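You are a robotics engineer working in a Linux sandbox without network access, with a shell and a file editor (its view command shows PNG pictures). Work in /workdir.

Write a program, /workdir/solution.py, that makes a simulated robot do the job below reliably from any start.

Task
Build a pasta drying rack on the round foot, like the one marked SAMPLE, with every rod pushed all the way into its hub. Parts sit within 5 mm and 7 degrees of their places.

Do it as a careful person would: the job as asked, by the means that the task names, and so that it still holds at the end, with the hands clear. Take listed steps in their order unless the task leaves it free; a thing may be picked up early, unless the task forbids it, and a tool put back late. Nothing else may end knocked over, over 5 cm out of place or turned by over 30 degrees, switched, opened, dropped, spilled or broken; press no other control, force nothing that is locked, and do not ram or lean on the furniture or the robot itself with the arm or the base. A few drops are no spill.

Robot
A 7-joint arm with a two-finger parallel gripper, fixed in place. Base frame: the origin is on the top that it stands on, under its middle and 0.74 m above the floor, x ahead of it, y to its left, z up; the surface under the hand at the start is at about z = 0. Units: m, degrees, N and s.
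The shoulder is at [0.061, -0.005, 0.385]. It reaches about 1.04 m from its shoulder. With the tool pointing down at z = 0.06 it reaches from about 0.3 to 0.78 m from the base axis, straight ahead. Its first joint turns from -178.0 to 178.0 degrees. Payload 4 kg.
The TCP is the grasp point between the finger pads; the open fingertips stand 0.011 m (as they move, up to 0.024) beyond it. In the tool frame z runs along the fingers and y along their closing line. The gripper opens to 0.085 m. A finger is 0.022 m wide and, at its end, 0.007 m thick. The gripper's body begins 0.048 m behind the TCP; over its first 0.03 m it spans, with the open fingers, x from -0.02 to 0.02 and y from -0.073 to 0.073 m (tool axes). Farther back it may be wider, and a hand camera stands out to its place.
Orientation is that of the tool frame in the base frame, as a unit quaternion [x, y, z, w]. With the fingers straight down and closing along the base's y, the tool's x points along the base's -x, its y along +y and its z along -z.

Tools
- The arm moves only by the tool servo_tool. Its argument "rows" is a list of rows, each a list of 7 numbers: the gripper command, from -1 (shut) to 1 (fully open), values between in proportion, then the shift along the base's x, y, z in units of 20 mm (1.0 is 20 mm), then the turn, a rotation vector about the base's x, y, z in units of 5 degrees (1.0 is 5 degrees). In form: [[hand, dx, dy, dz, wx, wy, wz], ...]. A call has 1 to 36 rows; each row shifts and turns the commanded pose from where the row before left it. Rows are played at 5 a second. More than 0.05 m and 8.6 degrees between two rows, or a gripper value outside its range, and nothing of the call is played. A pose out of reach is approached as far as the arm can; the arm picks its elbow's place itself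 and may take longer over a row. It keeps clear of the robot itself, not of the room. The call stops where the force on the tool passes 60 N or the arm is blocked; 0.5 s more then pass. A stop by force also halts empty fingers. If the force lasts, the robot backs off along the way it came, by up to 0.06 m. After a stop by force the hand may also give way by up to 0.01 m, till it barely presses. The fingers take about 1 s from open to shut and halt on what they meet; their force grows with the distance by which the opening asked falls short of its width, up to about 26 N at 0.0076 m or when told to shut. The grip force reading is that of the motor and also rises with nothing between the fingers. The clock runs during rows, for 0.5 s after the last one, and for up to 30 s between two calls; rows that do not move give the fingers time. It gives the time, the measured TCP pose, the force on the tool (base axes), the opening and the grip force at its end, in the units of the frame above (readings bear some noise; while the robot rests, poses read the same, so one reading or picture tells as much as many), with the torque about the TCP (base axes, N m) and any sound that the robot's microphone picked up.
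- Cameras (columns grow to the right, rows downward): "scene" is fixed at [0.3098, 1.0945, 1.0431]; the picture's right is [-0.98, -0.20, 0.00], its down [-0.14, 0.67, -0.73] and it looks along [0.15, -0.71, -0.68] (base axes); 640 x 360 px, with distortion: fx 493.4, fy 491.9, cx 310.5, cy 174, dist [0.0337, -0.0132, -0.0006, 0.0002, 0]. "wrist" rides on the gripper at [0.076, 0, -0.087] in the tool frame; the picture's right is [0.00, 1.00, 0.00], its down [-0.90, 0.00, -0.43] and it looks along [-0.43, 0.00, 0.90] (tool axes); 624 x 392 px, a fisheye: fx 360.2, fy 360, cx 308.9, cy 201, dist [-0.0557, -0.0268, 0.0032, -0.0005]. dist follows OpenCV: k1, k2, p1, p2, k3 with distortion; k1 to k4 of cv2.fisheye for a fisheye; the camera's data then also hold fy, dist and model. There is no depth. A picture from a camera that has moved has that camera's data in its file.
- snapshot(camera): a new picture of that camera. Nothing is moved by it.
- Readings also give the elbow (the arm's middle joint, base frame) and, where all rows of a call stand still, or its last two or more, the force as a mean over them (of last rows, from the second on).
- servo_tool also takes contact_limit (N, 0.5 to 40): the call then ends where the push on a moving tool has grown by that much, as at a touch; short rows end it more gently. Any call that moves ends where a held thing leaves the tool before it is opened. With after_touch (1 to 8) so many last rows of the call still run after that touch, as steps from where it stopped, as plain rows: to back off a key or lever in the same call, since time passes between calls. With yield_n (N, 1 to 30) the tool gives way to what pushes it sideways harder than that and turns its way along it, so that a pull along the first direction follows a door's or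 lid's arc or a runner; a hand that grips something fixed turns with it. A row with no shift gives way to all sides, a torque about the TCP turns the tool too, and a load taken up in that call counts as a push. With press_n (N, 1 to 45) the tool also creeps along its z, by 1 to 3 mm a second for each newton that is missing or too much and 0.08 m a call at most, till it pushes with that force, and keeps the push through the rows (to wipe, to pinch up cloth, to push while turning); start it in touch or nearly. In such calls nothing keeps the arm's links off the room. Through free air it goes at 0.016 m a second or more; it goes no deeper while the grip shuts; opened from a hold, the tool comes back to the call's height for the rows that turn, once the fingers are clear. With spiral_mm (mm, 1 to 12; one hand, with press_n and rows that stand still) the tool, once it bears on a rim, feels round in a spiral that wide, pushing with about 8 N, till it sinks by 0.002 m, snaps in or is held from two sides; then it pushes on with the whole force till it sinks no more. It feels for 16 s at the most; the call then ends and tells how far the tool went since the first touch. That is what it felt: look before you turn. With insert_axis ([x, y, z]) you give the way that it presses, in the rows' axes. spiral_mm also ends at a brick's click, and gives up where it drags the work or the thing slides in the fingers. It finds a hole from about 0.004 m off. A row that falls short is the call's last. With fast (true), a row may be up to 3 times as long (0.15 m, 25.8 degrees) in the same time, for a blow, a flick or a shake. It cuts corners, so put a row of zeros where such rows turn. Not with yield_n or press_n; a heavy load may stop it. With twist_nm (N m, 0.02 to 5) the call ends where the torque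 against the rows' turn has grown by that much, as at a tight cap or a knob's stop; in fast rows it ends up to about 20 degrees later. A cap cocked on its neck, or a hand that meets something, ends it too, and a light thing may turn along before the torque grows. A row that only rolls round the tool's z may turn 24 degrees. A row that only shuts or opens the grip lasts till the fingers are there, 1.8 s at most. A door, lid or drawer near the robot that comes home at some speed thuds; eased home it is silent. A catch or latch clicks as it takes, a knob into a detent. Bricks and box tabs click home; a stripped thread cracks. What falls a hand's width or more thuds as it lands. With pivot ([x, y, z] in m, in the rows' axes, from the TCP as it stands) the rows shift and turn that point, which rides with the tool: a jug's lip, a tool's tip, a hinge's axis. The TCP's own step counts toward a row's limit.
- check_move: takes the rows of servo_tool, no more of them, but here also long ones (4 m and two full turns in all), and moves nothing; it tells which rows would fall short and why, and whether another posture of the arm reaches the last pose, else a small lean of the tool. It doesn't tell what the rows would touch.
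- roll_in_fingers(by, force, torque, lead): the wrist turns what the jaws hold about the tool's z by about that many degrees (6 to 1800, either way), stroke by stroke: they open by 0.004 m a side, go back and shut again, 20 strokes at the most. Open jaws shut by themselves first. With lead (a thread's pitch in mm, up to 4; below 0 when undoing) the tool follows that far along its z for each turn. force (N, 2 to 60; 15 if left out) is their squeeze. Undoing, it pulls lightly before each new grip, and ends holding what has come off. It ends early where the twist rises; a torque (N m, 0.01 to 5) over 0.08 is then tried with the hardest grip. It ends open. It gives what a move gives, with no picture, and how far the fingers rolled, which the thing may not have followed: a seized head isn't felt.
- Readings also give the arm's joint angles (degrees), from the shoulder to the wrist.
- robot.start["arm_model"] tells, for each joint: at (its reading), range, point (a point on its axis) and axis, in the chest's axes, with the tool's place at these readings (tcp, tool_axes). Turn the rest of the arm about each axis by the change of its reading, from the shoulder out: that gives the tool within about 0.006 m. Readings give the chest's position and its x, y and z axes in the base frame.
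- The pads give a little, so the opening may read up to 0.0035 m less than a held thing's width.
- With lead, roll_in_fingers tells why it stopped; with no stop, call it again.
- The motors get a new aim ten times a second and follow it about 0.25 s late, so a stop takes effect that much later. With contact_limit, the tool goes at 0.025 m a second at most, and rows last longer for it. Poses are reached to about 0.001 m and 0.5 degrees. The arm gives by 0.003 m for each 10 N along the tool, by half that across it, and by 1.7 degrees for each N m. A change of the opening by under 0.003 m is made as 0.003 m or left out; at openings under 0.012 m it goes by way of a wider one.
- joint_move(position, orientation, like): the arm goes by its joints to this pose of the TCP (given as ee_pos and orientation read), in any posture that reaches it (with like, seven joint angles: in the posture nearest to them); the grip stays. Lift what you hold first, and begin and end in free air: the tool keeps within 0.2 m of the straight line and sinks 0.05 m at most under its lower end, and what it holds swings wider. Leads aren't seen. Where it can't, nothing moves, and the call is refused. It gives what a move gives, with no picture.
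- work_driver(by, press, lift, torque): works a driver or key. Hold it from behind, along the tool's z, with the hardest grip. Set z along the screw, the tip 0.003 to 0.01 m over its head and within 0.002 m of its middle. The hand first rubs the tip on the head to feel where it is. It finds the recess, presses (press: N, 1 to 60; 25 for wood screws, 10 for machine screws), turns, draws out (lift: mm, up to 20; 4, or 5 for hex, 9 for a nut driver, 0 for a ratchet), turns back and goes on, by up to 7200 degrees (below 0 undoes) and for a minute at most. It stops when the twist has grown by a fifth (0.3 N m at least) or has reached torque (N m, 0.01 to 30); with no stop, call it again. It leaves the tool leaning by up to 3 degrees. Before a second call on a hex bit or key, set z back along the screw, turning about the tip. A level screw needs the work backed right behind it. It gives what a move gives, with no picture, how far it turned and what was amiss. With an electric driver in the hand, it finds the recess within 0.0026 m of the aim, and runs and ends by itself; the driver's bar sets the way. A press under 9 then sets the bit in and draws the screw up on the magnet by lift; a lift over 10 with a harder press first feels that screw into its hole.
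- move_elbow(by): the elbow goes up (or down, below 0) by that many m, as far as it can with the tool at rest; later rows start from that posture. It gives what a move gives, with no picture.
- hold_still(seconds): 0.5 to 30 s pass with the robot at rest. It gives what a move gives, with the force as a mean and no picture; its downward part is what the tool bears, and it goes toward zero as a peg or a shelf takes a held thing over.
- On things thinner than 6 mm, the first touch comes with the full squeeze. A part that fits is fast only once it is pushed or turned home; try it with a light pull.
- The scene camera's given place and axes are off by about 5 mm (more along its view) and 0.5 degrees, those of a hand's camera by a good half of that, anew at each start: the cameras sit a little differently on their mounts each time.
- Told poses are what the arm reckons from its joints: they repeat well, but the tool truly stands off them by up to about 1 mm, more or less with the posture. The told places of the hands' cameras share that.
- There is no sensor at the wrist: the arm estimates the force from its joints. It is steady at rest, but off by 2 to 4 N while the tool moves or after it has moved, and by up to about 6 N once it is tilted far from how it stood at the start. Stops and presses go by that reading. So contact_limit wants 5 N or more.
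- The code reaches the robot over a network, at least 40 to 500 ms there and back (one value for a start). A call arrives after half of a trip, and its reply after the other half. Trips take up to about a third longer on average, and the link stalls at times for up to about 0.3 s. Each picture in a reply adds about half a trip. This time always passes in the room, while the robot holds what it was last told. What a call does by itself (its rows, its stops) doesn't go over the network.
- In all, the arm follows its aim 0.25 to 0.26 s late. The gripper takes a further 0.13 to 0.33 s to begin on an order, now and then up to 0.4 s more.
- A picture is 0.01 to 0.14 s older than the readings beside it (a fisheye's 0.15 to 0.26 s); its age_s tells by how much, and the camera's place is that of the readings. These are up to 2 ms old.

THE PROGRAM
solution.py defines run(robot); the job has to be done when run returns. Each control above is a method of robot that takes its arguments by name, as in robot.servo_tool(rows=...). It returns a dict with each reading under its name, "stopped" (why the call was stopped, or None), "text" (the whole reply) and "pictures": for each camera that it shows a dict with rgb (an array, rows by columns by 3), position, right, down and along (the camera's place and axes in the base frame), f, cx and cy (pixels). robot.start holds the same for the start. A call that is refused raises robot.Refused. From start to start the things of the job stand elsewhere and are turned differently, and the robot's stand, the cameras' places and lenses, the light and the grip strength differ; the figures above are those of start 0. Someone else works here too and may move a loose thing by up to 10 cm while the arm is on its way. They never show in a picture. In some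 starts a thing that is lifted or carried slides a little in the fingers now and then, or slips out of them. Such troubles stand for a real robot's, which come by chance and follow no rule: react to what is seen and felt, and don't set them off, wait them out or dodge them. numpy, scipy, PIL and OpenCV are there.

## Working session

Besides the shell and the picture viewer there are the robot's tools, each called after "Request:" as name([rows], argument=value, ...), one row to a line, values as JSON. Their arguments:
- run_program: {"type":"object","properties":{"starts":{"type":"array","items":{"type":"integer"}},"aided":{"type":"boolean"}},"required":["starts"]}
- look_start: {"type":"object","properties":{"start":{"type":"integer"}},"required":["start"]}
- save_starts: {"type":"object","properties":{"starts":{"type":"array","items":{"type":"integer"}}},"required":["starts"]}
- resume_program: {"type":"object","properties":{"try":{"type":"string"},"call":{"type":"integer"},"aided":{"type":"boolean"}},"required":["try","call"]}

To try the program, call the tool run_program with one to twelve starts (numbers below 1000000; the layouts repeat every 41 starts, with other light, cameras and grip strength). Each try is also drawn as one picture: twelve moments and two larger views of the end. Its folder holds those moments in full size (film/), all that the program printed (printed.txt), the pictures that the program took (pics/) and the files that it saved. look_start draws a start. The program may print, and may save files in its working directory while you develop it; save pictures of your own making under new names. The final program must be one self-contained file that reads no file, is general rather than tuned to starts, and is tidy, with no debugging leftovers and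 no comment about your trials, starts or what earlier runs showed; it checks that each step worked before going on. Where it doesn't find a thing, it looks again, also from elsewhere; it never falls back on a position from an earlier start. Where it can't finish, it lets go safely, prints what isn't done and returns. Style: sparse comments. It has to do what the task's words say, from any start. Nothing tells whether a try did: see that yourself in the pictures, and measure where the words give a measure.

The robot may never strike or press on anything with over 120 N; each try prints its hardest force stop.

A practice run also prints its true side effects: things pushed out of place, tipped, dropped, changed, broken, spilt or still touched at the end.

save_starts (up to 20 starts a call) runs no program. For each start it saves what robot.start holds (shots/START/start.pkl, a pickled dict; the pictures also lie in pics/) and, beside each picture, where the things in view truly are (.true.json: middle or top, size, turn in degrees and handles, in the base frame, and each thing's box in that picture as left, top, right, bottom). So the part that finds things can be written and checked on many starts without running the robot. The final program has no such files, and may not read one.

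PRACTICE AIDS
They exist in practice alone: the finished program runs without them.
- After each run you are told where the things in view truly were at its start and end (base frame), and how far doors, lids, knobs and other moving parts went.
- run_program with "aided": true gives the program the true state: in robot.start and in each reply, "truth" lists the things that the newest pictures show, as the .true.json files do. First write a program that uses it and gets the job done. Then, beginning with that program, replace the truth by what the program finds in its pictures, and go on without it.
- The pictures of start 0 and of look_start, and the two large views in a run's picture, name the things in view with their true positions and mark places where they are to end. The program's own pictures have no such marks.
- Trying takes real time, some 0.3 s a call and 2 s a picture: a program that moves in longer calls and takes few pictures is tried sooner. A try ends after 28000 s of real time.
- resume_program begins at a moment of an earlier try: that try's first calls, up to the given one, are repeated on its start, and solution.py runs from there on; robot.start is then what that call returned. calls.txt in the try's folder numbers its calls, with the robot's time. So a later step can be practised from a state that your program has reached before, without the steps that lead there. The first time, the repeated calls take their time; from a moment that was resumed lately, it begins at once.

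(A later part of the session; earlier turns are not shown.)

```bash
cd /workdir && sed -n 470,901p src/p5_job.py
```

```text
    def refresh_top(self, views):
        """Measures the top of the stack again; tells whether it is about where it was."""
        top = self.stack[-1]
        quality, found = measure(top, views, [0.005, 0.005, 0], [0, 0, 0], starts=NEARBY)
        if quality < (0.58 if top.kind == 'hub' else 0.45):
            return False
        self.rack_moved(found.p)
        return True

    def rack_moved(self, top_place, turn=0.):
        pivot, R = self.stack[-1].p, spin(UP * turn)
        for part in self.stack + list(self.spokes.values()):
            part.p, part.R = top_place + R @ (part.p - pivot), R @ part.R

    def sight(self, pose):
        """Measures the held part and the top of the stack in one picture."""
        self.go(pose)
        view = self.look()
        if not self.feel(view):
            raise Trouble(f'the {self.held.kind} is not seen properly in the fingers')
        if not self.refresh_top([view]):
            raise Trouble('the rack is not where it was')

    def fetch(self, part, costs):
        """Picks a part up and lifts it; one that is awkward to take is first moved to a better place."""
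        angles = grasp_angles(part)
        if (self.pick_costs(part, angles) + costs(part, angles)).min() > AWKWARD:
            part = self.shift(part, self.parking(part))
        self.pick(part, lambda angles: costs(part, angles))
        self.lift()

    def add_part(self, kind):
        arm, below = self.arm, self.stack[-1]
        part = min(self.of_kind(kind) or [self.seek(kind)], key=lambda part: flat(part.p - below.p))
        for _ in range(3):
            if not part.upright:
                part = self.shift(part, self.parking(part))
        if not part.upright:
            raise Trouble(f'the {kind} could not be stood up')
        self.fetch(part, lambda part, angles: self.seat_choice(part, angles, seat_on(below, kind)))
        seat = seat_on(below, kind)
        headings = seat.yaw + PEG_TURN.get(kind, 0) + np.arange(4) * 90
        poses = placings(self.held, seat.p, grid(headings, [level_pitch(self.held)], [0]))
        cost = self.seat_costs(poses, self.room(), self.span)
        if np.isinf(cost.min()):
            raise Trouble(f'the {kind} sits badly in the fingers')
        pose = poses[cost.argmin()]
        sights = np.array([moved(pose, 0.045 * UP - back * toward(pose[3])) for back in (0.05, 0.04, 0.025)])
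        for offset in ((0, 0), (0, 0), (0.0025, 0), (-0.0025, 0), (0, 0.0025), (0, -0.0025)):
            self.sight(sights[np.argmin(posture(sights)[2].clip(0.85))])
            if self.find_socket(seat_on(below, kind).p + spin(UP * pose[3])[:, :2] @ offset, pose[3]):
                break
        else:
            raise Trouble(f'the {kind} did not go onto its peg')
        self.straighten()
        part = self.let_go()
        if not self.find_seated(part):
            self.lost.append(part)
        if self.stack[-1] is below:
            raise Trouble(f'the {kind} does not sit on its peg')

    def find_socket(self, point, heading):
        """Tries the held part lightly on the peg at several turns and places, and pushes it home once it sinks."""
        arm, heights = self.arm, {}
        ring = 0.0013 * toward(np.arange(0, 360, 60))

        def trials():
            yield from ((turn, 0, 0) for turn in (range(-44, 47, 4) if self.held.kind == 'knob' else (0, 4, -4, 8, -8)))
            for change, shifts in ((3, [UP]), (-3, [UP]), (0, ring), (3, [UP]), (-3, [UP])):
                turn, x, y = min(heights, key=heights.get)
                yield from ((turn + change, x + dx, y + dy) for dx, dy, _ in shifts)

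        for turn, x, y in trials():
            pose = placings(self.held, point + [x, y, 0], [[heading + turn, level_pitch(self.held), 0]])[0]
            self.line(np.r_[pose[:2], arm.pose[2], pose[3:]], 0.015)
            self.line(moved(pose, 0.018 * UP), 0.012, rest=1)
            self.line(moved(pose, -0.002 * UP), 0.0015, rest=1, contact_limit=13)
            height = heights[turn, x, y] = arm.p[2] - pose[2]
            if 0.002 < height < 0.0105:
                self.line(moved(pose, -0.01 * UP), 0.0015, rest=1, contact_limit=32)
                self.feel(self.look())
            if height < 0.0105 and self.carried().p[2] < point[2] + 0.01:
                return True
            self.line(np.r_[arm.pose[:2], pose[2] + 0.019, arm.pose[3:]])
        return False

    def straighten(self):
        """With the newest part still held, takes the lean out of the stack."""
        lean = at(self.stack[0].p - self.carried().p, 0)
        lean *= np.clip(flat(lean) - 0.001, 0, 0.005) / (flat(lean) + 1e-9)
        self.line(placings(self.held, self.carried().p + lean + 0.0005 * UP, [self.arm.pose[3:]])[0], 0.002, rest=1)

    def find_seated(self, part):
        """Tells whether the part is on top of the stack; one that cannot be pressed home there counts as loose."""
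        seat = seat_on(self.stack[-1], part.kind)
        for press in range(3):
            starts = [(0, 0, z) for z in (0, 0.007, PEG_H)] + [(x, y, PEG_H) for x, y in grid(*[[-0.004, 0.004]] * 2)]
            quality, found = measure(seat, [self.look()], [0.002, 0.002, 0.004], [0, 0, 0], starts=starts)
            height = found.p[2] - seat.p[2]
            if quality < (0.55 if part.kind == 'post' else 0.62):
                return False
            if height > 0.009 or press == 2 or height < 0.0025 and (press or part.kind != 'knob'):
                break
            self.press_down(found)
        if height > 0.0045:
            self.loose.append(found)
        else:
            yaw = seat.yaw + wrap(part.yaw - seat.yaw, 90) / 2 * (part.kind != 'knob')
            self.stack.append(Part.standing(part.kind, seat.p, yaw))
        return True

    def find_cocked(self, seat, views):
        """Tells whether a part hangs askew on the top peg; if so, it counts as loose."""
        starts = [(0, 0, 0.012, *tilt) for tilt in grid(*[[0, -14, 14]] * 2)]
        quality, found = measure(seat, views, [0.003, 0.003, 0.01], [12, 12, 0], starts=starts)
        if quality > 0.6:
            self.loose.append(found)
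        return quality > 0.6

    def press_down(self, part):
        """Presses on a part's top with the shut fingers, and comes back."""
        arm, back = self.arm, self.arm.pose
        top = part.point(HEIGHT[part.kind] + PEG_H * (part.kind in PEG_TURN))
        poses = backed(poses_at(top, grid([back[3]], PITCHES, [0])), tip_depth(0))
        pose = poses[np.argmin(self.seat_costs(poses, self.room(), 0.) + 4 * lean_cost(poses))]
        arm.grip(0.006)
        self.line(moved(pose, 0.03 * UP))
        self.line(moved(pose, 0.008 * UP), 0.01)
        self.line(moved(pose, -0.025 * UP), 0.0015, rest=1, contact_limit=40)
        self.line(moved(pose, 0.03 * UP), 0.01)
        arm.opening = 0.07
        self.line(back, rest=4)

    # ------------------------------------------------------------ the rods

    def take_rod(self, home):
        """Picks up a rod in a way that suits its place; a fallen one goes by way of a cradle."""
        by_pitch = entry_costs(home, grid(PITCHES, ROLLS), self.room()).reshape(len(PITCHES), -1).min(1)

        def costs(_, angles):
            return by_pitch[np.searchsorted(PITCHES, angles[:, 1])]

        def rating(rod):
            angles = grasp_angles(rod)
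            cost = min((self.pick_costs(rod, angles) + costs(rod, angles)).min(), 99)
            return cost / 4 + 12 * flat(rod.p - self.stack[0].p) - 30 * (not rod.cradled and self.setbacks < 4) + 3 * self.variety(1)[0]

        rod = min(self.of_kind('rod'), key=rating)
        if not rod.cradled:
            self.pick(rod, lambda angles: np.abs(angles[:, 1] - 7.5) / 10)
            self.lift()
            rod = self.put_away()
        self.fetch(rod, costs)

    def rod_pose(self, key, angles, out, up=0., side=0., dip=0.):
        """The pose, turned about as the angles say, that holds the rod in line with its hole and that far out."""
        home, R = self.home(key), frames(np.r_[0, 0, 0, angles])
        R = spin(np.degrees(np.cross(R @ self.held.axis, home.axis - np.radians(dip) * UP))) @ R
        return placings(Part('rod', self.held.point(NOSE)), home.point(NOSE - out) + up * UP + side * home.R[:, 0], [angles_of(R)])[0]

    def add_rod(self, key):
        hub, home = self.stack[key[0]], self.home(key)
        if not self.of_kind('rod'):
            self.seek('rod')
        self.unseen.discard(key)
        self.take_rod(home)
        cost = entry_costs(home, grid([level_pitch(self.held)], ROLLS), self.room())
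        if np.isinf(cost.min()):
            raise Trouble('the rod sits badly in the fingers')
        pose_at = functools.partial(self.rod_pose, key, [bearing(home.axis), level_pitch(self.held), ROLLS[cost.argmin()]])
        self.sight(pose_at(*SIGHT))
        if self.slid:
            raise Trouble('the rod slid in the fingers')
        gap = self.push_home(hub, pose_at) if self.enter_hole(hub, pose_at) else np.inf
        if gap > 0.009 and self.draw_out(hub, pose_at):
            raise Trouble('a rod did not go into its hole')
        self.line(pose_at(np.clip(gap - 0.001, -0.0005, 0.012), dip=-1.5), 0.002, rest=1)
        self.let_go()
        view = self.look()
        self.refresh_top([view])
        if -0.0008 < gap < 0.0018 and fit_spoke(self.home(key), [view])[0] > 0.5:
            self.spokes[key] = self.home(key)
        elif not self.check_spoke(key, []):
            raise Trouble('a rod did not stay in its hole')

    def enter_hole(self, hub, pose_at):
        """Leans the rod's tip on the hole's lower rim and slides it up till the hub slips over it."""
        side = (0, 0, 0.001, -0.001)[self.setbacks % 4]
        self.line(pose_at(0.034, SIGHT[1] - 0.01))
        self.line(pose_at(0.028, -0.001, side), 0.015, rest=2)
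        for approach, top in (((24, 20, 17), 3.5), ((), 6)):
            way = [(out, -1) for out in approach] + [(15, up) for up in np.arange(-1, top + 0.1, 0.5)] + [(14, top / 2), (13, 0)]
            self.trace([pose_at(out / 1000, up / 1000, side) for out, up in way])
            if self.tip_gap(hub) < 0.0165:
                return True
        return False

    def rock(self, pose_at, start, end, up, swing, dip=1.):
        """Moves the rod along its hole, rocking it up and down so that it does not bind."""
        outs = np.r_[np.linspace(start, end, 13), np.full(4, end)]
        self.trace([pose_at(out, up + swing * np.sin(np.pi / 4 * k), dip=dip) for k, out in enumerate(outs)])

    def push_home(self, hub, pose_at):
        """Pushes the rod to the end of its hole; returns the gap that is left."""
        start, end = 0.013, -0.002
        for up, swing in ROCKING:
            self.rock(pose_at, start, end, up, swing)
            start, end, gap = 0.004, -0.003, self.tip_gap(hub)
            if gap < 0.0018:
                break
        return gap

    def draw_out(self, hub, pose_at):
        """Draws the rod out of its hole, and lifts it only if the hub has stayed behind; tells whether it has."""
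        for up, swing in ROCKING[1:]:
            self.line(pose_at(0.013), 0.002)
            self.rock(pose_at, 0.013, 0.026, up, swing, 0.)
            if self.tip_gap(hub, 0.6) > 0.02:
                self.line(pose_at(0.04), 0.005)
                return self.line(pose_at(0.04, SIGHT[1] - 0.01))
        return False

    def tip_gap(self, hub, needed=0.3):
        """How far the held rod's tip is from the end of its hole, going by where the hub is seen."""
        view = self.look()
        rod = self.held.carried_to(view.p, view.R)
        axes = Part.lying('rod', rod.p, bearing(rod.axis)).R
        gap = (hub.p - rod.point(ROD_HALF)) @ axes[:, 2] - HOLE_END
        starts = [(0, 0, z) for z in sorted(np.arange(0, 0.022, 0.003) - gap, key=abs)] + [(x, 0, 0.004) for x in (-0.003, 0.003)]
        quality, found = measure(hub, [view], [0.005, 0, 0.01], [0, 0, 0], axes, starts=starts)
        return gap + (found.p - hub.p) @ axes[:, 2] if quality > needed else np.inf

    def home(self, key):
        return spoke(self.stack[key[0]], key[1])

    def offset(self, key):
        """How far a rod in its hole has swung sideways at its outer end, and how far it stands out."""
        home = self.home(key)
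        side, _, along = (self.spokes[key].point(-ROD_HALF) - home.point(-ROD_HALF)) @ home.R
        return side, -along

    def is_home(self, key):
        return key in self.spokes and self.offset(key)[1] < 0.002 + 0.0005 * self.pushed.count(key)

    def find_spoke(self, key, views):
        """Measures the rod in a hole, with more looks if anything is amiss; tells whether it is there."""
        for distance in (0, 0.16, 0.21):
            if distance:
                views = self.look_twice(at(self.home(key).p, self.stack[-1].middle[2]), distance)
                self.refresh_top(views)
            quality, rod = fit_spoke(self.home(key), views)
            self.spokes[key] = rod if quality > 0.5 else self.home(key)
            if quality > 0.5 and (distance or self.is_home(key)):
                self.unseen.discard(key)
                return True
        del self.spokes[key]
        self.unseen.add(key)
        return False

    def check_spoke(self, key, views):
        if not self.find_spoke(key, views):
            self.lost.append(Part('rod', at(self.home(key).p, 0)))
        return key in self.spokes

    def straddle(self, key, side, travel=0.):
        """Puts the open fingers around the outer end of a rod, that far to the side of its line."""
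        rod, home = self.spokes[key], self.home(key)
        end = at(home.point(0.012 - self.offset(key)[1] - ROD_HALF), rod.point(0.012 - ROD_HALF)[2]) + side * home.R[:, 0]
        poses = backed(poses_at(end, grid(bearing(home.axis) + [0, 180], range(-60, 61, 10), ROLLS)), 0.014)
        room, balls, self.arm.opening = self.room([rod]), hand_balls(0.05), 0.05
        cost = np.max([room.cost(p, balls) for p in (moved(poses, travel * (home.axis + UP)), backed(poses, 0.02), backed(poses, 0.04))], 0)
        cost += (poses[:, 5] / 20) ** 2 + lean_cost(poses) / 4
        self.line(poses[self.go_to_best(backed(poses, 0.04), cost, 'the end of a rod is out of reach')], 0.012, rest=2)

    def unstraddle(self):
        self.held = None
        self.arm.grip(0.03)
        self.line(backed(self.arm.pose, 0.04), 0.012)

    def align(self, key, overshoot):
        """Brings a rod in line by all but shutting the fingers on its outer end."""
        self.straddle(key, -overshoot * np.sign(self.offset(key)[0]))
        self.arm.grip(0.014)
        self.unstraddle()

    def push_in(self, key):
        """Takes a rod that stands out of its hole by the outer end, lifts it level and pushes it home."""
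        arm, out = self.arm, self.offset(key)[1]
        self.straddle(key, 0., out + 0.005)
        if abs(arm.grip(0) - BODY_WIDTH['rod']) > 0.0025:
            raise Trouble('the fingers missed the end of a rod')
        self.held, self.span = hanging(self.home(key), out).seen_from(arm.p, arm.R), BODY_WIDTH['rod']
        pose_at = functools.partial(self.rod_pose, key, arm.pose[3:])
        self.line(pose_at(out), 0.002)
        self.rock(pose_at, out, -0.003, 0., 0., 0.)
        self.line(pose_at(-0.001, dip=-2.), 0.002, rest=1)
        self.unstraddle()
        self.pushed.append(key)
        if not (self.check_spoke(key, []) and self.is_home(key)):
            raise Trouble('a rod did not go all the way in')

    # ------------------------------------------------------------ checking and recovering

    def find_rack(self):
        """Measures where the top of the rack is; returns the views."""
        foot, top = self.stack[0], self.stack[-1]
        views = self.look_twice(top.point(HEIGHT[top.kind]), 0.18)
        if not self.refresh_top(views):
            places = find_standing('foot', views, 3, self.taken(foot), (foot.p, 0.13)) + [(0, top.p)]
            quality, found = max((fit_standing(top.kind, views, at(spot, top.p[2])) for _, spot in places), key=lambda f: f[0])
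            if quality < 0.45:
                raise Trouble('the rack was not found again')
            self.rack_moved(found.p, wrap(found.yaw - top.yaw, 90) * (top.kind != 'knob'))
        return views

    def right_stack(self, foot):
        """Takes a stack that has stuck at a lean by its top, and brings that back over the foot."""
        top, width = self.stack[-1], grip_width(self.stack[-1])
        poses, self.arm.opening = grasps(top, grasp_angles(top)), gape(width)
        cost = self.seat_costs(poses, self.room([top]), width) + lean_cost(poses)
        pose = poses[self.go_to_best(backed(poses, HOVER), cost, 'the top of the rack is out of reach')]
        self.line(moved(pose, 0.002 * UP), 0.008, rest=1)
        self.arm.grip(0)
        self.line(moved(pose, at(foot.p - top.p, -0.001)), 0.001, rest=1)
        self.arm.grip(gape(width))
        self.line(backed(self.arm.pose, HOVER), 0.012)
        self.rack_moved(at(foot.p, top.p[2]))

    def check_rack(self):
        """Looks whether the rack stands straight, with all its rods in."""
        views = self.find_rack()
        quality, foot = measure(self.stack[0], views, [0.008, 0.008, 0], [0, 0, 0], starts=NEARBY)
        if quality > 0.45 and flat(foot.p - self.stack[-1].p) > 0.004:
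            self.right_stack(foot)
            views = self.find_rack()
        doubtful = list(self.unseen)
        for key in list(self.spokes):
            self.check_spoke(key, views)
        for key in doubtful:
            self.find_spoke(key, views)

    def on_rack(self, part):
        """Looks whether a part that was lost at the rack has stayed where it was to go."""
        level, hole = (self.pending() or [(0, None)])[0]
        if part.kind == 'rod':
            if hole is not None and np.linalg.norm(part.p - self.home((level, hole)).p) < 0.025:
                return self.find_spoke((level, hole), [])
        elif level and part.kind == ORDER[level] and hole is None and flat(part.p - self.stack[-1].p) < 0.06:
            seat = seat_on(self.stack[-1], part.kind)
            view = self.look_at(seat.point(HEIGHT[part.kind]), 0.12)
            return self.find_seated(seat) or self.find_cocked(seat, [view] + self.look_twice(seat.middle, 0.17))
        return False

    def free_hand(self):
        arm = self.arm
        self.look()
        if self.held:
            self.put_away()
        else:
            arm.grip(min(max(gape(self.span), arm.width), 0.085))
            if self.room().check(arm.pose[None], self.hand())[0][0] < 0.02:
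                self.line(backed(arm.pose, 0.05), 0.012)

    def recover(self):
        self.free_hand()
        self.lost = [part for part in self.lost if not self.on_rack(part)]
        if self.stack:
            self.check_rack()
        while self.lost:
            part = self.lost.pop()
            self.seek(part.kind, part.middle)

    def attempt(self, step):
        for self.setbacks in range(8):
            try:
                if self.setbacks:
                    self.recover()
                return step()
            except (Trouble, self.robot.Refused) as trouble:
                print(f'Setback: {trouble}.')
                if self.bumps > 2:
                    break
        raise Trouble('too many setbacks')

    def pending(self):
        """What is left to do, in order, as (level, hole); without a hole it is the level's own part."""
        steps = [(level, hole) for level, kind in enumerate(ORDER) for hole in (None, 0, 2, 1, 3)[:5 if kind == 'hub' else 1]]
        return [(level, hole) for level, hole in steps if (level >= len(self.stack) if hole is None else not self.is_home((level, hole)))]

    def advance(self):
        for level, hole in self.pending()[:1]:
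            if hole is None:
                self.add_part(ORDER[level])
            elif (level, hole) in self.spokes:
                self.push_in((level, hole))
            else:
                self.add_rod((level, hole))
                if hole == 3:
                    self.check_rack()

    def finish(self):
        self.check_rack()
        for overshoot in (0.0015, 0.003):
            askew = [key for key in self.spokes if abs(self.offset(key)[0]) > 0.004]
            if self.pending() or not askew:
                return
            for key in askew:
                with contextlib.suppress(NoWay):
                    self.align(key, overshoot)
            self.check_rack()

    def build(self):
        for step in (self.take_stock, self.place_foot, self.clear_site):
            self.attempt(step)
        for _ in range(40):
            if not self.pending():
                self.attempt(self.finish)
            if not self.pending():
                return
            self.attempt(self.advance)


def run(robot):
    job = Job(robot)
    try:
        job.build()
    except Trouble as trouble:
        print(f'Giving up: {trouble}.')
        with contextlib.suppress(Trouble, robot.Refused):
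            job.free_hand()
    left = [ORDER[level] if hole is None else f'a rod of hub {level - 1}' for level, hole in job.pending()]
    print(f'Not in place: {", ".join(left)}.' if left else 'The rack is built.')
```

```bash
cd /workdir && cat dev/fake.py && cat dev/build.sh && cat dev/x.py && cat dev/drop.py && cat dev/debug.py
```

```text
exec(open('/workdir/dev/L.py').read())
import re,io
class FakeArm(Arm):
    def __init__(s,pose): s.reading={'stopped':None}; s.opening=s.width=0.085; s.set(pose); s.obj=0
    def set(s,pose): s.pose=np.array(pose,float); s.p=s.pose[:3].copy(); s.R=frames(s.pose)
    def play(s,poses,rest=0,**o):
        poses=np.array(poses,float); poses[:,3]=s.pose[3]+wrap(np.diff(poses[:,3],prepend=s.pose[3])).cumsum(); s.set(poses[-1]); return True
    def grip(s,o): s.opening=o; s.width=max(o,s.obj); return s.width
    def raise_elbow(s): pass
    def wound_up(s): return False
class Done(Exception): pass
class R: Refused=ZeroDivisionError
class Fake(Job):
    def __init__(j,d,n):
        v=load(f'{d}/v{n}.pkl'); P=v.parts; j.robot=R
        j.fixed,j.loose,j.stack=P['fixed'],P['loose'],P['stack']; j.spokes=dict(zip(v.d['keys'],P['spokes']))
        for q,c in zip(j.loose,v.d['cradled']): q.cradled=c
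        j.slots=[Part('rod',*s,cradled=True) for s in v.d['slots']]; j.middle=v.d['middle']
        j.maps=[load(f'{d}/v{i}.pkl',v.d['mount']) for i in range(8)]
        j.lost,j.pushed,j.unseen,j.held,j.span,j.slid,j.setbacks,j.bumps,j.rng=[],[],set(),None,0.,False,0,0,np.random.default_rng(0)
        j.arm=FakeArm(cartesian(np.array([[azimuth(j.stack[0].p),.42,.47,0,10,0]]))[0]); j.log=[]; j.v=v
    def look(j): return j.arm
    def feel(j,v): return True
    def refresh(j,*a): return True
    refresh_lying=refresh
    def check_rack(j): pass
    def pick(j,part,costs):
        j.arm.obj=grip_width(part); Job.pick(j,part,costs); j.log.append(f'pick{polar(j.arm.pose[None])[0].round(2).tolist()}')
    def sight(j,pose): j.go(pose); raise Done
def states(runs):
    out=[]
    for d in sorted(sum([glob.glob(f'/workdir/runs/{a:03d}_start*') for a in runs],[])):
        L=open(d+'/log.txt').read()
        for m in re.finditer(r'> add_(part (\w+)|rod).*\n(?:    elbow.*\n)*      m \[v(\d+)\]',L): out.append((d,m[2] or 'rod',int(m[3])))
    return out
def setup(d,kind,n,seed):
    rng=np.random.default_rng(seed); j=Fake(d,n)
    part=min(j.of_kind(kind),key=lambda q:flat(q.p-j.v.p-0.08*j.v.R[:,2])); j.loose.remove(part)
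    if part.cradled: j.slots.append(part)
    room=Room(*obstacles(j.parts())); room.drums=room.drums[1:]
    while True:
        t=rng.random()*(rng.random()<0.7); spot=at(part.p+t*(j.stack[0].p-part.p)+rng.normal(size=3)*0.05,0)
        tilt=rng.choice(RESTING_TILTS[kind]) if rng.random()<0.3 else 90
        q=Part.resting(kind,spot,rng.uniform(0,360),tilt)
        if room.gaps(q.balls()).min()>-0.004 and flat(spot-SHOULDER)>0.17: break
    j.loose=[p for p in j.loose if p.kind!=kind or kind!='hub']+[q]
    return j,q,tilt
def trial(a):
    d,kind,n,seed=a; j,q,tilt=setup(*a); t=time.time(); buf=io.StringIO(); ok=False
    info=f'{d[14:]} {kind} v{n} s{seed} tilt{tilt} az{azimuth(q.middle):.0f} r{flat(q.middle-SHOULDER):.2f} dir{wrap(bearing(q.axis)-azimuth(q.p)):.0f} rack{flat(q.middle-j.stack[0].p):.2f} n{len(j.spokes)}'
    if kind=='rod': j.of_kind=lambda k:[p for p in j.loose if p.kind==k and (k!='rod' or p not in keep)]; keep=j.loose[:-1]
    with contextlib.redirect_stdout(buf):
        try: j.attempt(j.advance)
        except Done: ok=True
        except Trouble: pass
    S=buf.getvalue().replace('Setback: ','').strip().split('\n')
    return ok,kind,len(j.log),len(S)*bool(S[0]),time.time()-t,info,S[-1]
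if __name__=='__main__' and sys.argv[0].endswith('fake.py'):
    from multiprocessing import Pool
    S=states([51,52]); rng=np.random.default_rng(1); A=[]
    for kind,c in zip(('post','hub','knob','rod'),map(int,sys.argv[1:5])):
        K=[s for s in S if s[1]==kind]; A+=[(*K[(7*i)%len(K)],i) for i in range(c)]
    Rs=[]
    for r in Pool(2).imap(trial,A):
        Rs.append(r)
        if not r[0]: print(r[5],'picks',r[2],r[6],flush=True)
    for kind in ('post','hub','knob','rod'):
        K=[r for r in Rs if r[1]==kind]
        if K: print(kind,sum(r[0] for r in K),'/',len(K),'picks',np.bincount([r[2] for r in K if r[0]]),'setbacks',np.bincount([r[3] for r in K if r[0]]),'t',np.mean([r[4] for r in K]).round(1))
cd /workdir; export LC_ALL=C; cat src/p1_base.py src/p2_cam.py src/p2b_find.py src/p2c_fit.py src/p3_kin.py src/p4_arm.py src/p5_job.py > solution.py
[ "$1" = final ] || cat dev/debug.py $2 >> solution.py
python -c "import ast;ast.parse(open('solution.py').read())"; wc -l solution.py
exec(open('/workdir/dev/restore.py').read())
def run(robot):
    j = restore(_Spy(robot), '/workdir/runs/048_start4/v133.pkl')
    j.lost = [Part("knob", np.array([0.4877, 0.1673, 0.3208]))]; j.setbacks = 1
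    try:
        j.recover()
        for _ in range(10):
            if not j.pending(): j.attempt(j.finish)
            if not j.pending(): break
            j.attempt(j.advance)
    except Exception: print(traceback.format_exc()[-900:])
    print('END', j.pending()); _print(' | '.join(_sum)[-900:])

_rng = [None]; _due = [None]; _count = [0]
_P = {'rod': 0.2, 'post': 0.5, 'hub': 0.4, 'knob': 0.5, 'foot': 0.3}
def _lift(self, f=Job.lift):
    if _rng[0] is None: _rng[0] = np.random.default_rng(int(self.robot.start['pictures']['wrist']['rgb'].sum()))
    _due[0] = _rng[0].integers(3, 36) if _rng[0].random() < _P[self.held.kind] and self.setbacks < 2 else None
    f(self)
Job.lift = _lift
def _play2(self, poses, rest=0, f=Arm.play, **o):
    if _due[0] is None or not _J[0].held or o: return f(self, poses, rest, **o)
    if _due[0] >= len(poses):
        _due[0] -= len(poses); return f(self, poses, rest, **o)
    k, _due[0], real = _due[0], None, self.robot
    class R:
        def servo_tool(s, rows):
            for r in rows[k:]: r[0] = min((_J[0].span + 0.03) / 0.0425 - 1, 1)
            real.servo_tool(rows=rows[:k + 3] + [[rows[-1][0], 0, 0, 0, 0, 0, 0]] * 2)
            o = real.servo_tool(rows=[[-1, 0, 0, 0, 0, 0, 0]]); o['stopped'] = 'injected'; return o
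    print(f' INJECT {_J[0].held.kind} call {_T[1]}'); self.robot = R()
    try: return f(self, poses, rest, **o)
    finally: self.robot = real
Arm.play = _play2


import pickle, time, traceback
np.set_printoptions(precision=4, suppress=True, linewidth=200)
_n = [0]; _J = [None]
_print = print; _log = open('log.txt', 'w'); _sum = []
def print(*a, **k):
    _print(*a, **k, file=_log, flush=True)
    if a and isinstance(a[0], str) and a[0][:1] not in ' >': _sum.append(' '.join(map(str, a))[-300:])
def _fmt(a):
    if isinstance(a, Part): return f'{a.kind}{(a.p*1e3).round(1)}y{(bearing(a.axis) if a.kind=="rod" else a.yaw):.1f}' + (f' ax{a.axis.round(3)}' if abs(a.axis[1]) < 1e-2 and abs(a.axis[2]) < 0.99999 and abs(a.axis[0])>1e-4 else '')
    if isinstance(a, (float, np.floating)): return f'{a:.4f}'
    if isinstance(a, (list, tuple)): return '[' + ','.join(_fmt(x) for x in a[:3]) + ']'
    if isinstance(a, View): return f'v{getattr(a, "n", "")}'
    if callable(a): return 'f'
    return str(a)
def _wrap(cls, name, pre=False, extra=None):
    f = getattr(cls, name)
    def g(self, *a, **k):
        if pre: print(f'> {name}', *map(_fmt, a), f't={self.arm.reading["time_s"]:.0f}')
        r = f(self, *a, **k)
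        if not pre or extra: print(f'  {name}', *map(_fmt, a), '->', _fmt(r), extra(self) if extra else '')
        return r
    setattr(cls, name, g)
def _look(self, f=Job.look):
    v = f(self); v.n = _n[0]; _n[0] += 1; _J[0] = self
    d = dict(v.lens); d.update(p=v.p, R=v.R, w=v.opening, mount=self.mount, q=self.arm.reading['joint angles'], truth=_T[0],
        parts=[(g, q.kind, q.p.copy(), q.R.copy()) for g in ('fixed', 'loose', 'stack', 'spokes') for q in (getattr(self, g) if g != 'spokes' else self.spokes.values())], keys=list(self.spokes), cradled=[q.cradled for q in self.loose], span=self.span, slots=[(q.p, q.R) for q in self.slots], middle=self.middle, call=_T[1], held=self.held and (self.held.kind, self.held.p.copy(), self.held.R.copy()))
    pickle.dump(d, open(f'v{v.n}.pkl', 'wb')); return v
Job.look = _look
_T = [None, 0]
_quiet = [0]
def _hush(name):
    f = globals()[name]
    def g(*a, **k):
        _quiet[0] += 1
        try: r = f(*a, **k)
        finally: _quiet[0] -= 1
        print(f'    {name}', *map(_fmt, a), '->', _fmt(r), (r[1].axis.round(2), ((r[1].p - a[0].p) @ a[0].axis * -1e3).round(1) if name == 'fit_spoke' else '') if r[1] else '')
        return r
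    globals()[name] = g
_hush('fit_spoke'); _hush('fit_fallen')
def _measure(part, views, *a, f=measure, **k):
    q, p = f(part, views, *a, **k)
    if not k.get('peg') and not _quiet[0]: print(f'      m {_fmt(views)} q{q:.2f} {_fmt(p)} d{((p.p-part.p)*1e3).round(1)}' + (' tilt %.1f' % np.degrees(np.arccos(np.clip(p.axis @ part.axis, -1, 1)))))
    return q, p
measure = _measure
def _play(self, poses, rest=0, f=Arm.play, **o):
    r = f(self, poses, rest, **o)
    if not r or o: print('    play', r, str(self.reading['stopped'])[:50], 'miss', ((self.p - poses[-1][:3]) * 1e3).round(1), 'pose', poses[-1][3:].round(1), 'F', self.reading['force'], '' if r else self.reading['joint angles'])
    return r
Arm.play = _play
for _m in ('survey', 'take_stock', 'place_foot', 'clear_site', 'add_part', 'add_rod', 'shift', 'seek', 'recover', 'check_rack', 'identify', 'press_down', 'on_rack', 'straighten', 'align', 'push_in', 'draw_out', 'put_away'):
    if hasattr(Job, _m): _wrap(Job, _m, True)
_wrap(Job, 'tip_gap')
_wrap(Job, 'pick', False, lambda s: f'w={s.arm.width} pose={s.arm.pose.round(3)} q={s.arm.reading["joint angles"]} {_fmt(s.held)}')
_wrap(Job, 'feel', False, lambda s: f'{_fmt(s.held)} lp={level_pitch(s.held):.1f}')
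_wrap(Job, 'let_go', False, lambda s: f'pose={s.arm.pose.round(3)} q={s.arm.reading["joint angles"]}')
class _Spy:
    def __init__(s, r): s.r = r
    def __getattr__(s, n):
        a = getattr(s.r, n)
        if n not in ('snapshot', 'servo_tool', 'move_elbow', 'joint_move'): return a
        def g(**k):
            o = a(**k); _T[1] += 1
            if n == 'move_elbow': print('    elbow', round(k['by'], 3), _J[0] and _J[0].arm.reading['joint angles'][:3], o['joint angles'][:3], o['stopped'])
            if n == 'snapshot': _T[0] = o.get('truth')
            return o
        return g
def run(robot, f=run):
    try: f(_Spy(robot))
    except Exception: print(traceback.format_exc()[-900:])
    print('END', _J[0].arm.reading['time_s'], 'pics', _n[0]); _print(' | '.join(_sum).replace('Setback: ', '').replace(' out of the fingers', '')[-900:])
```

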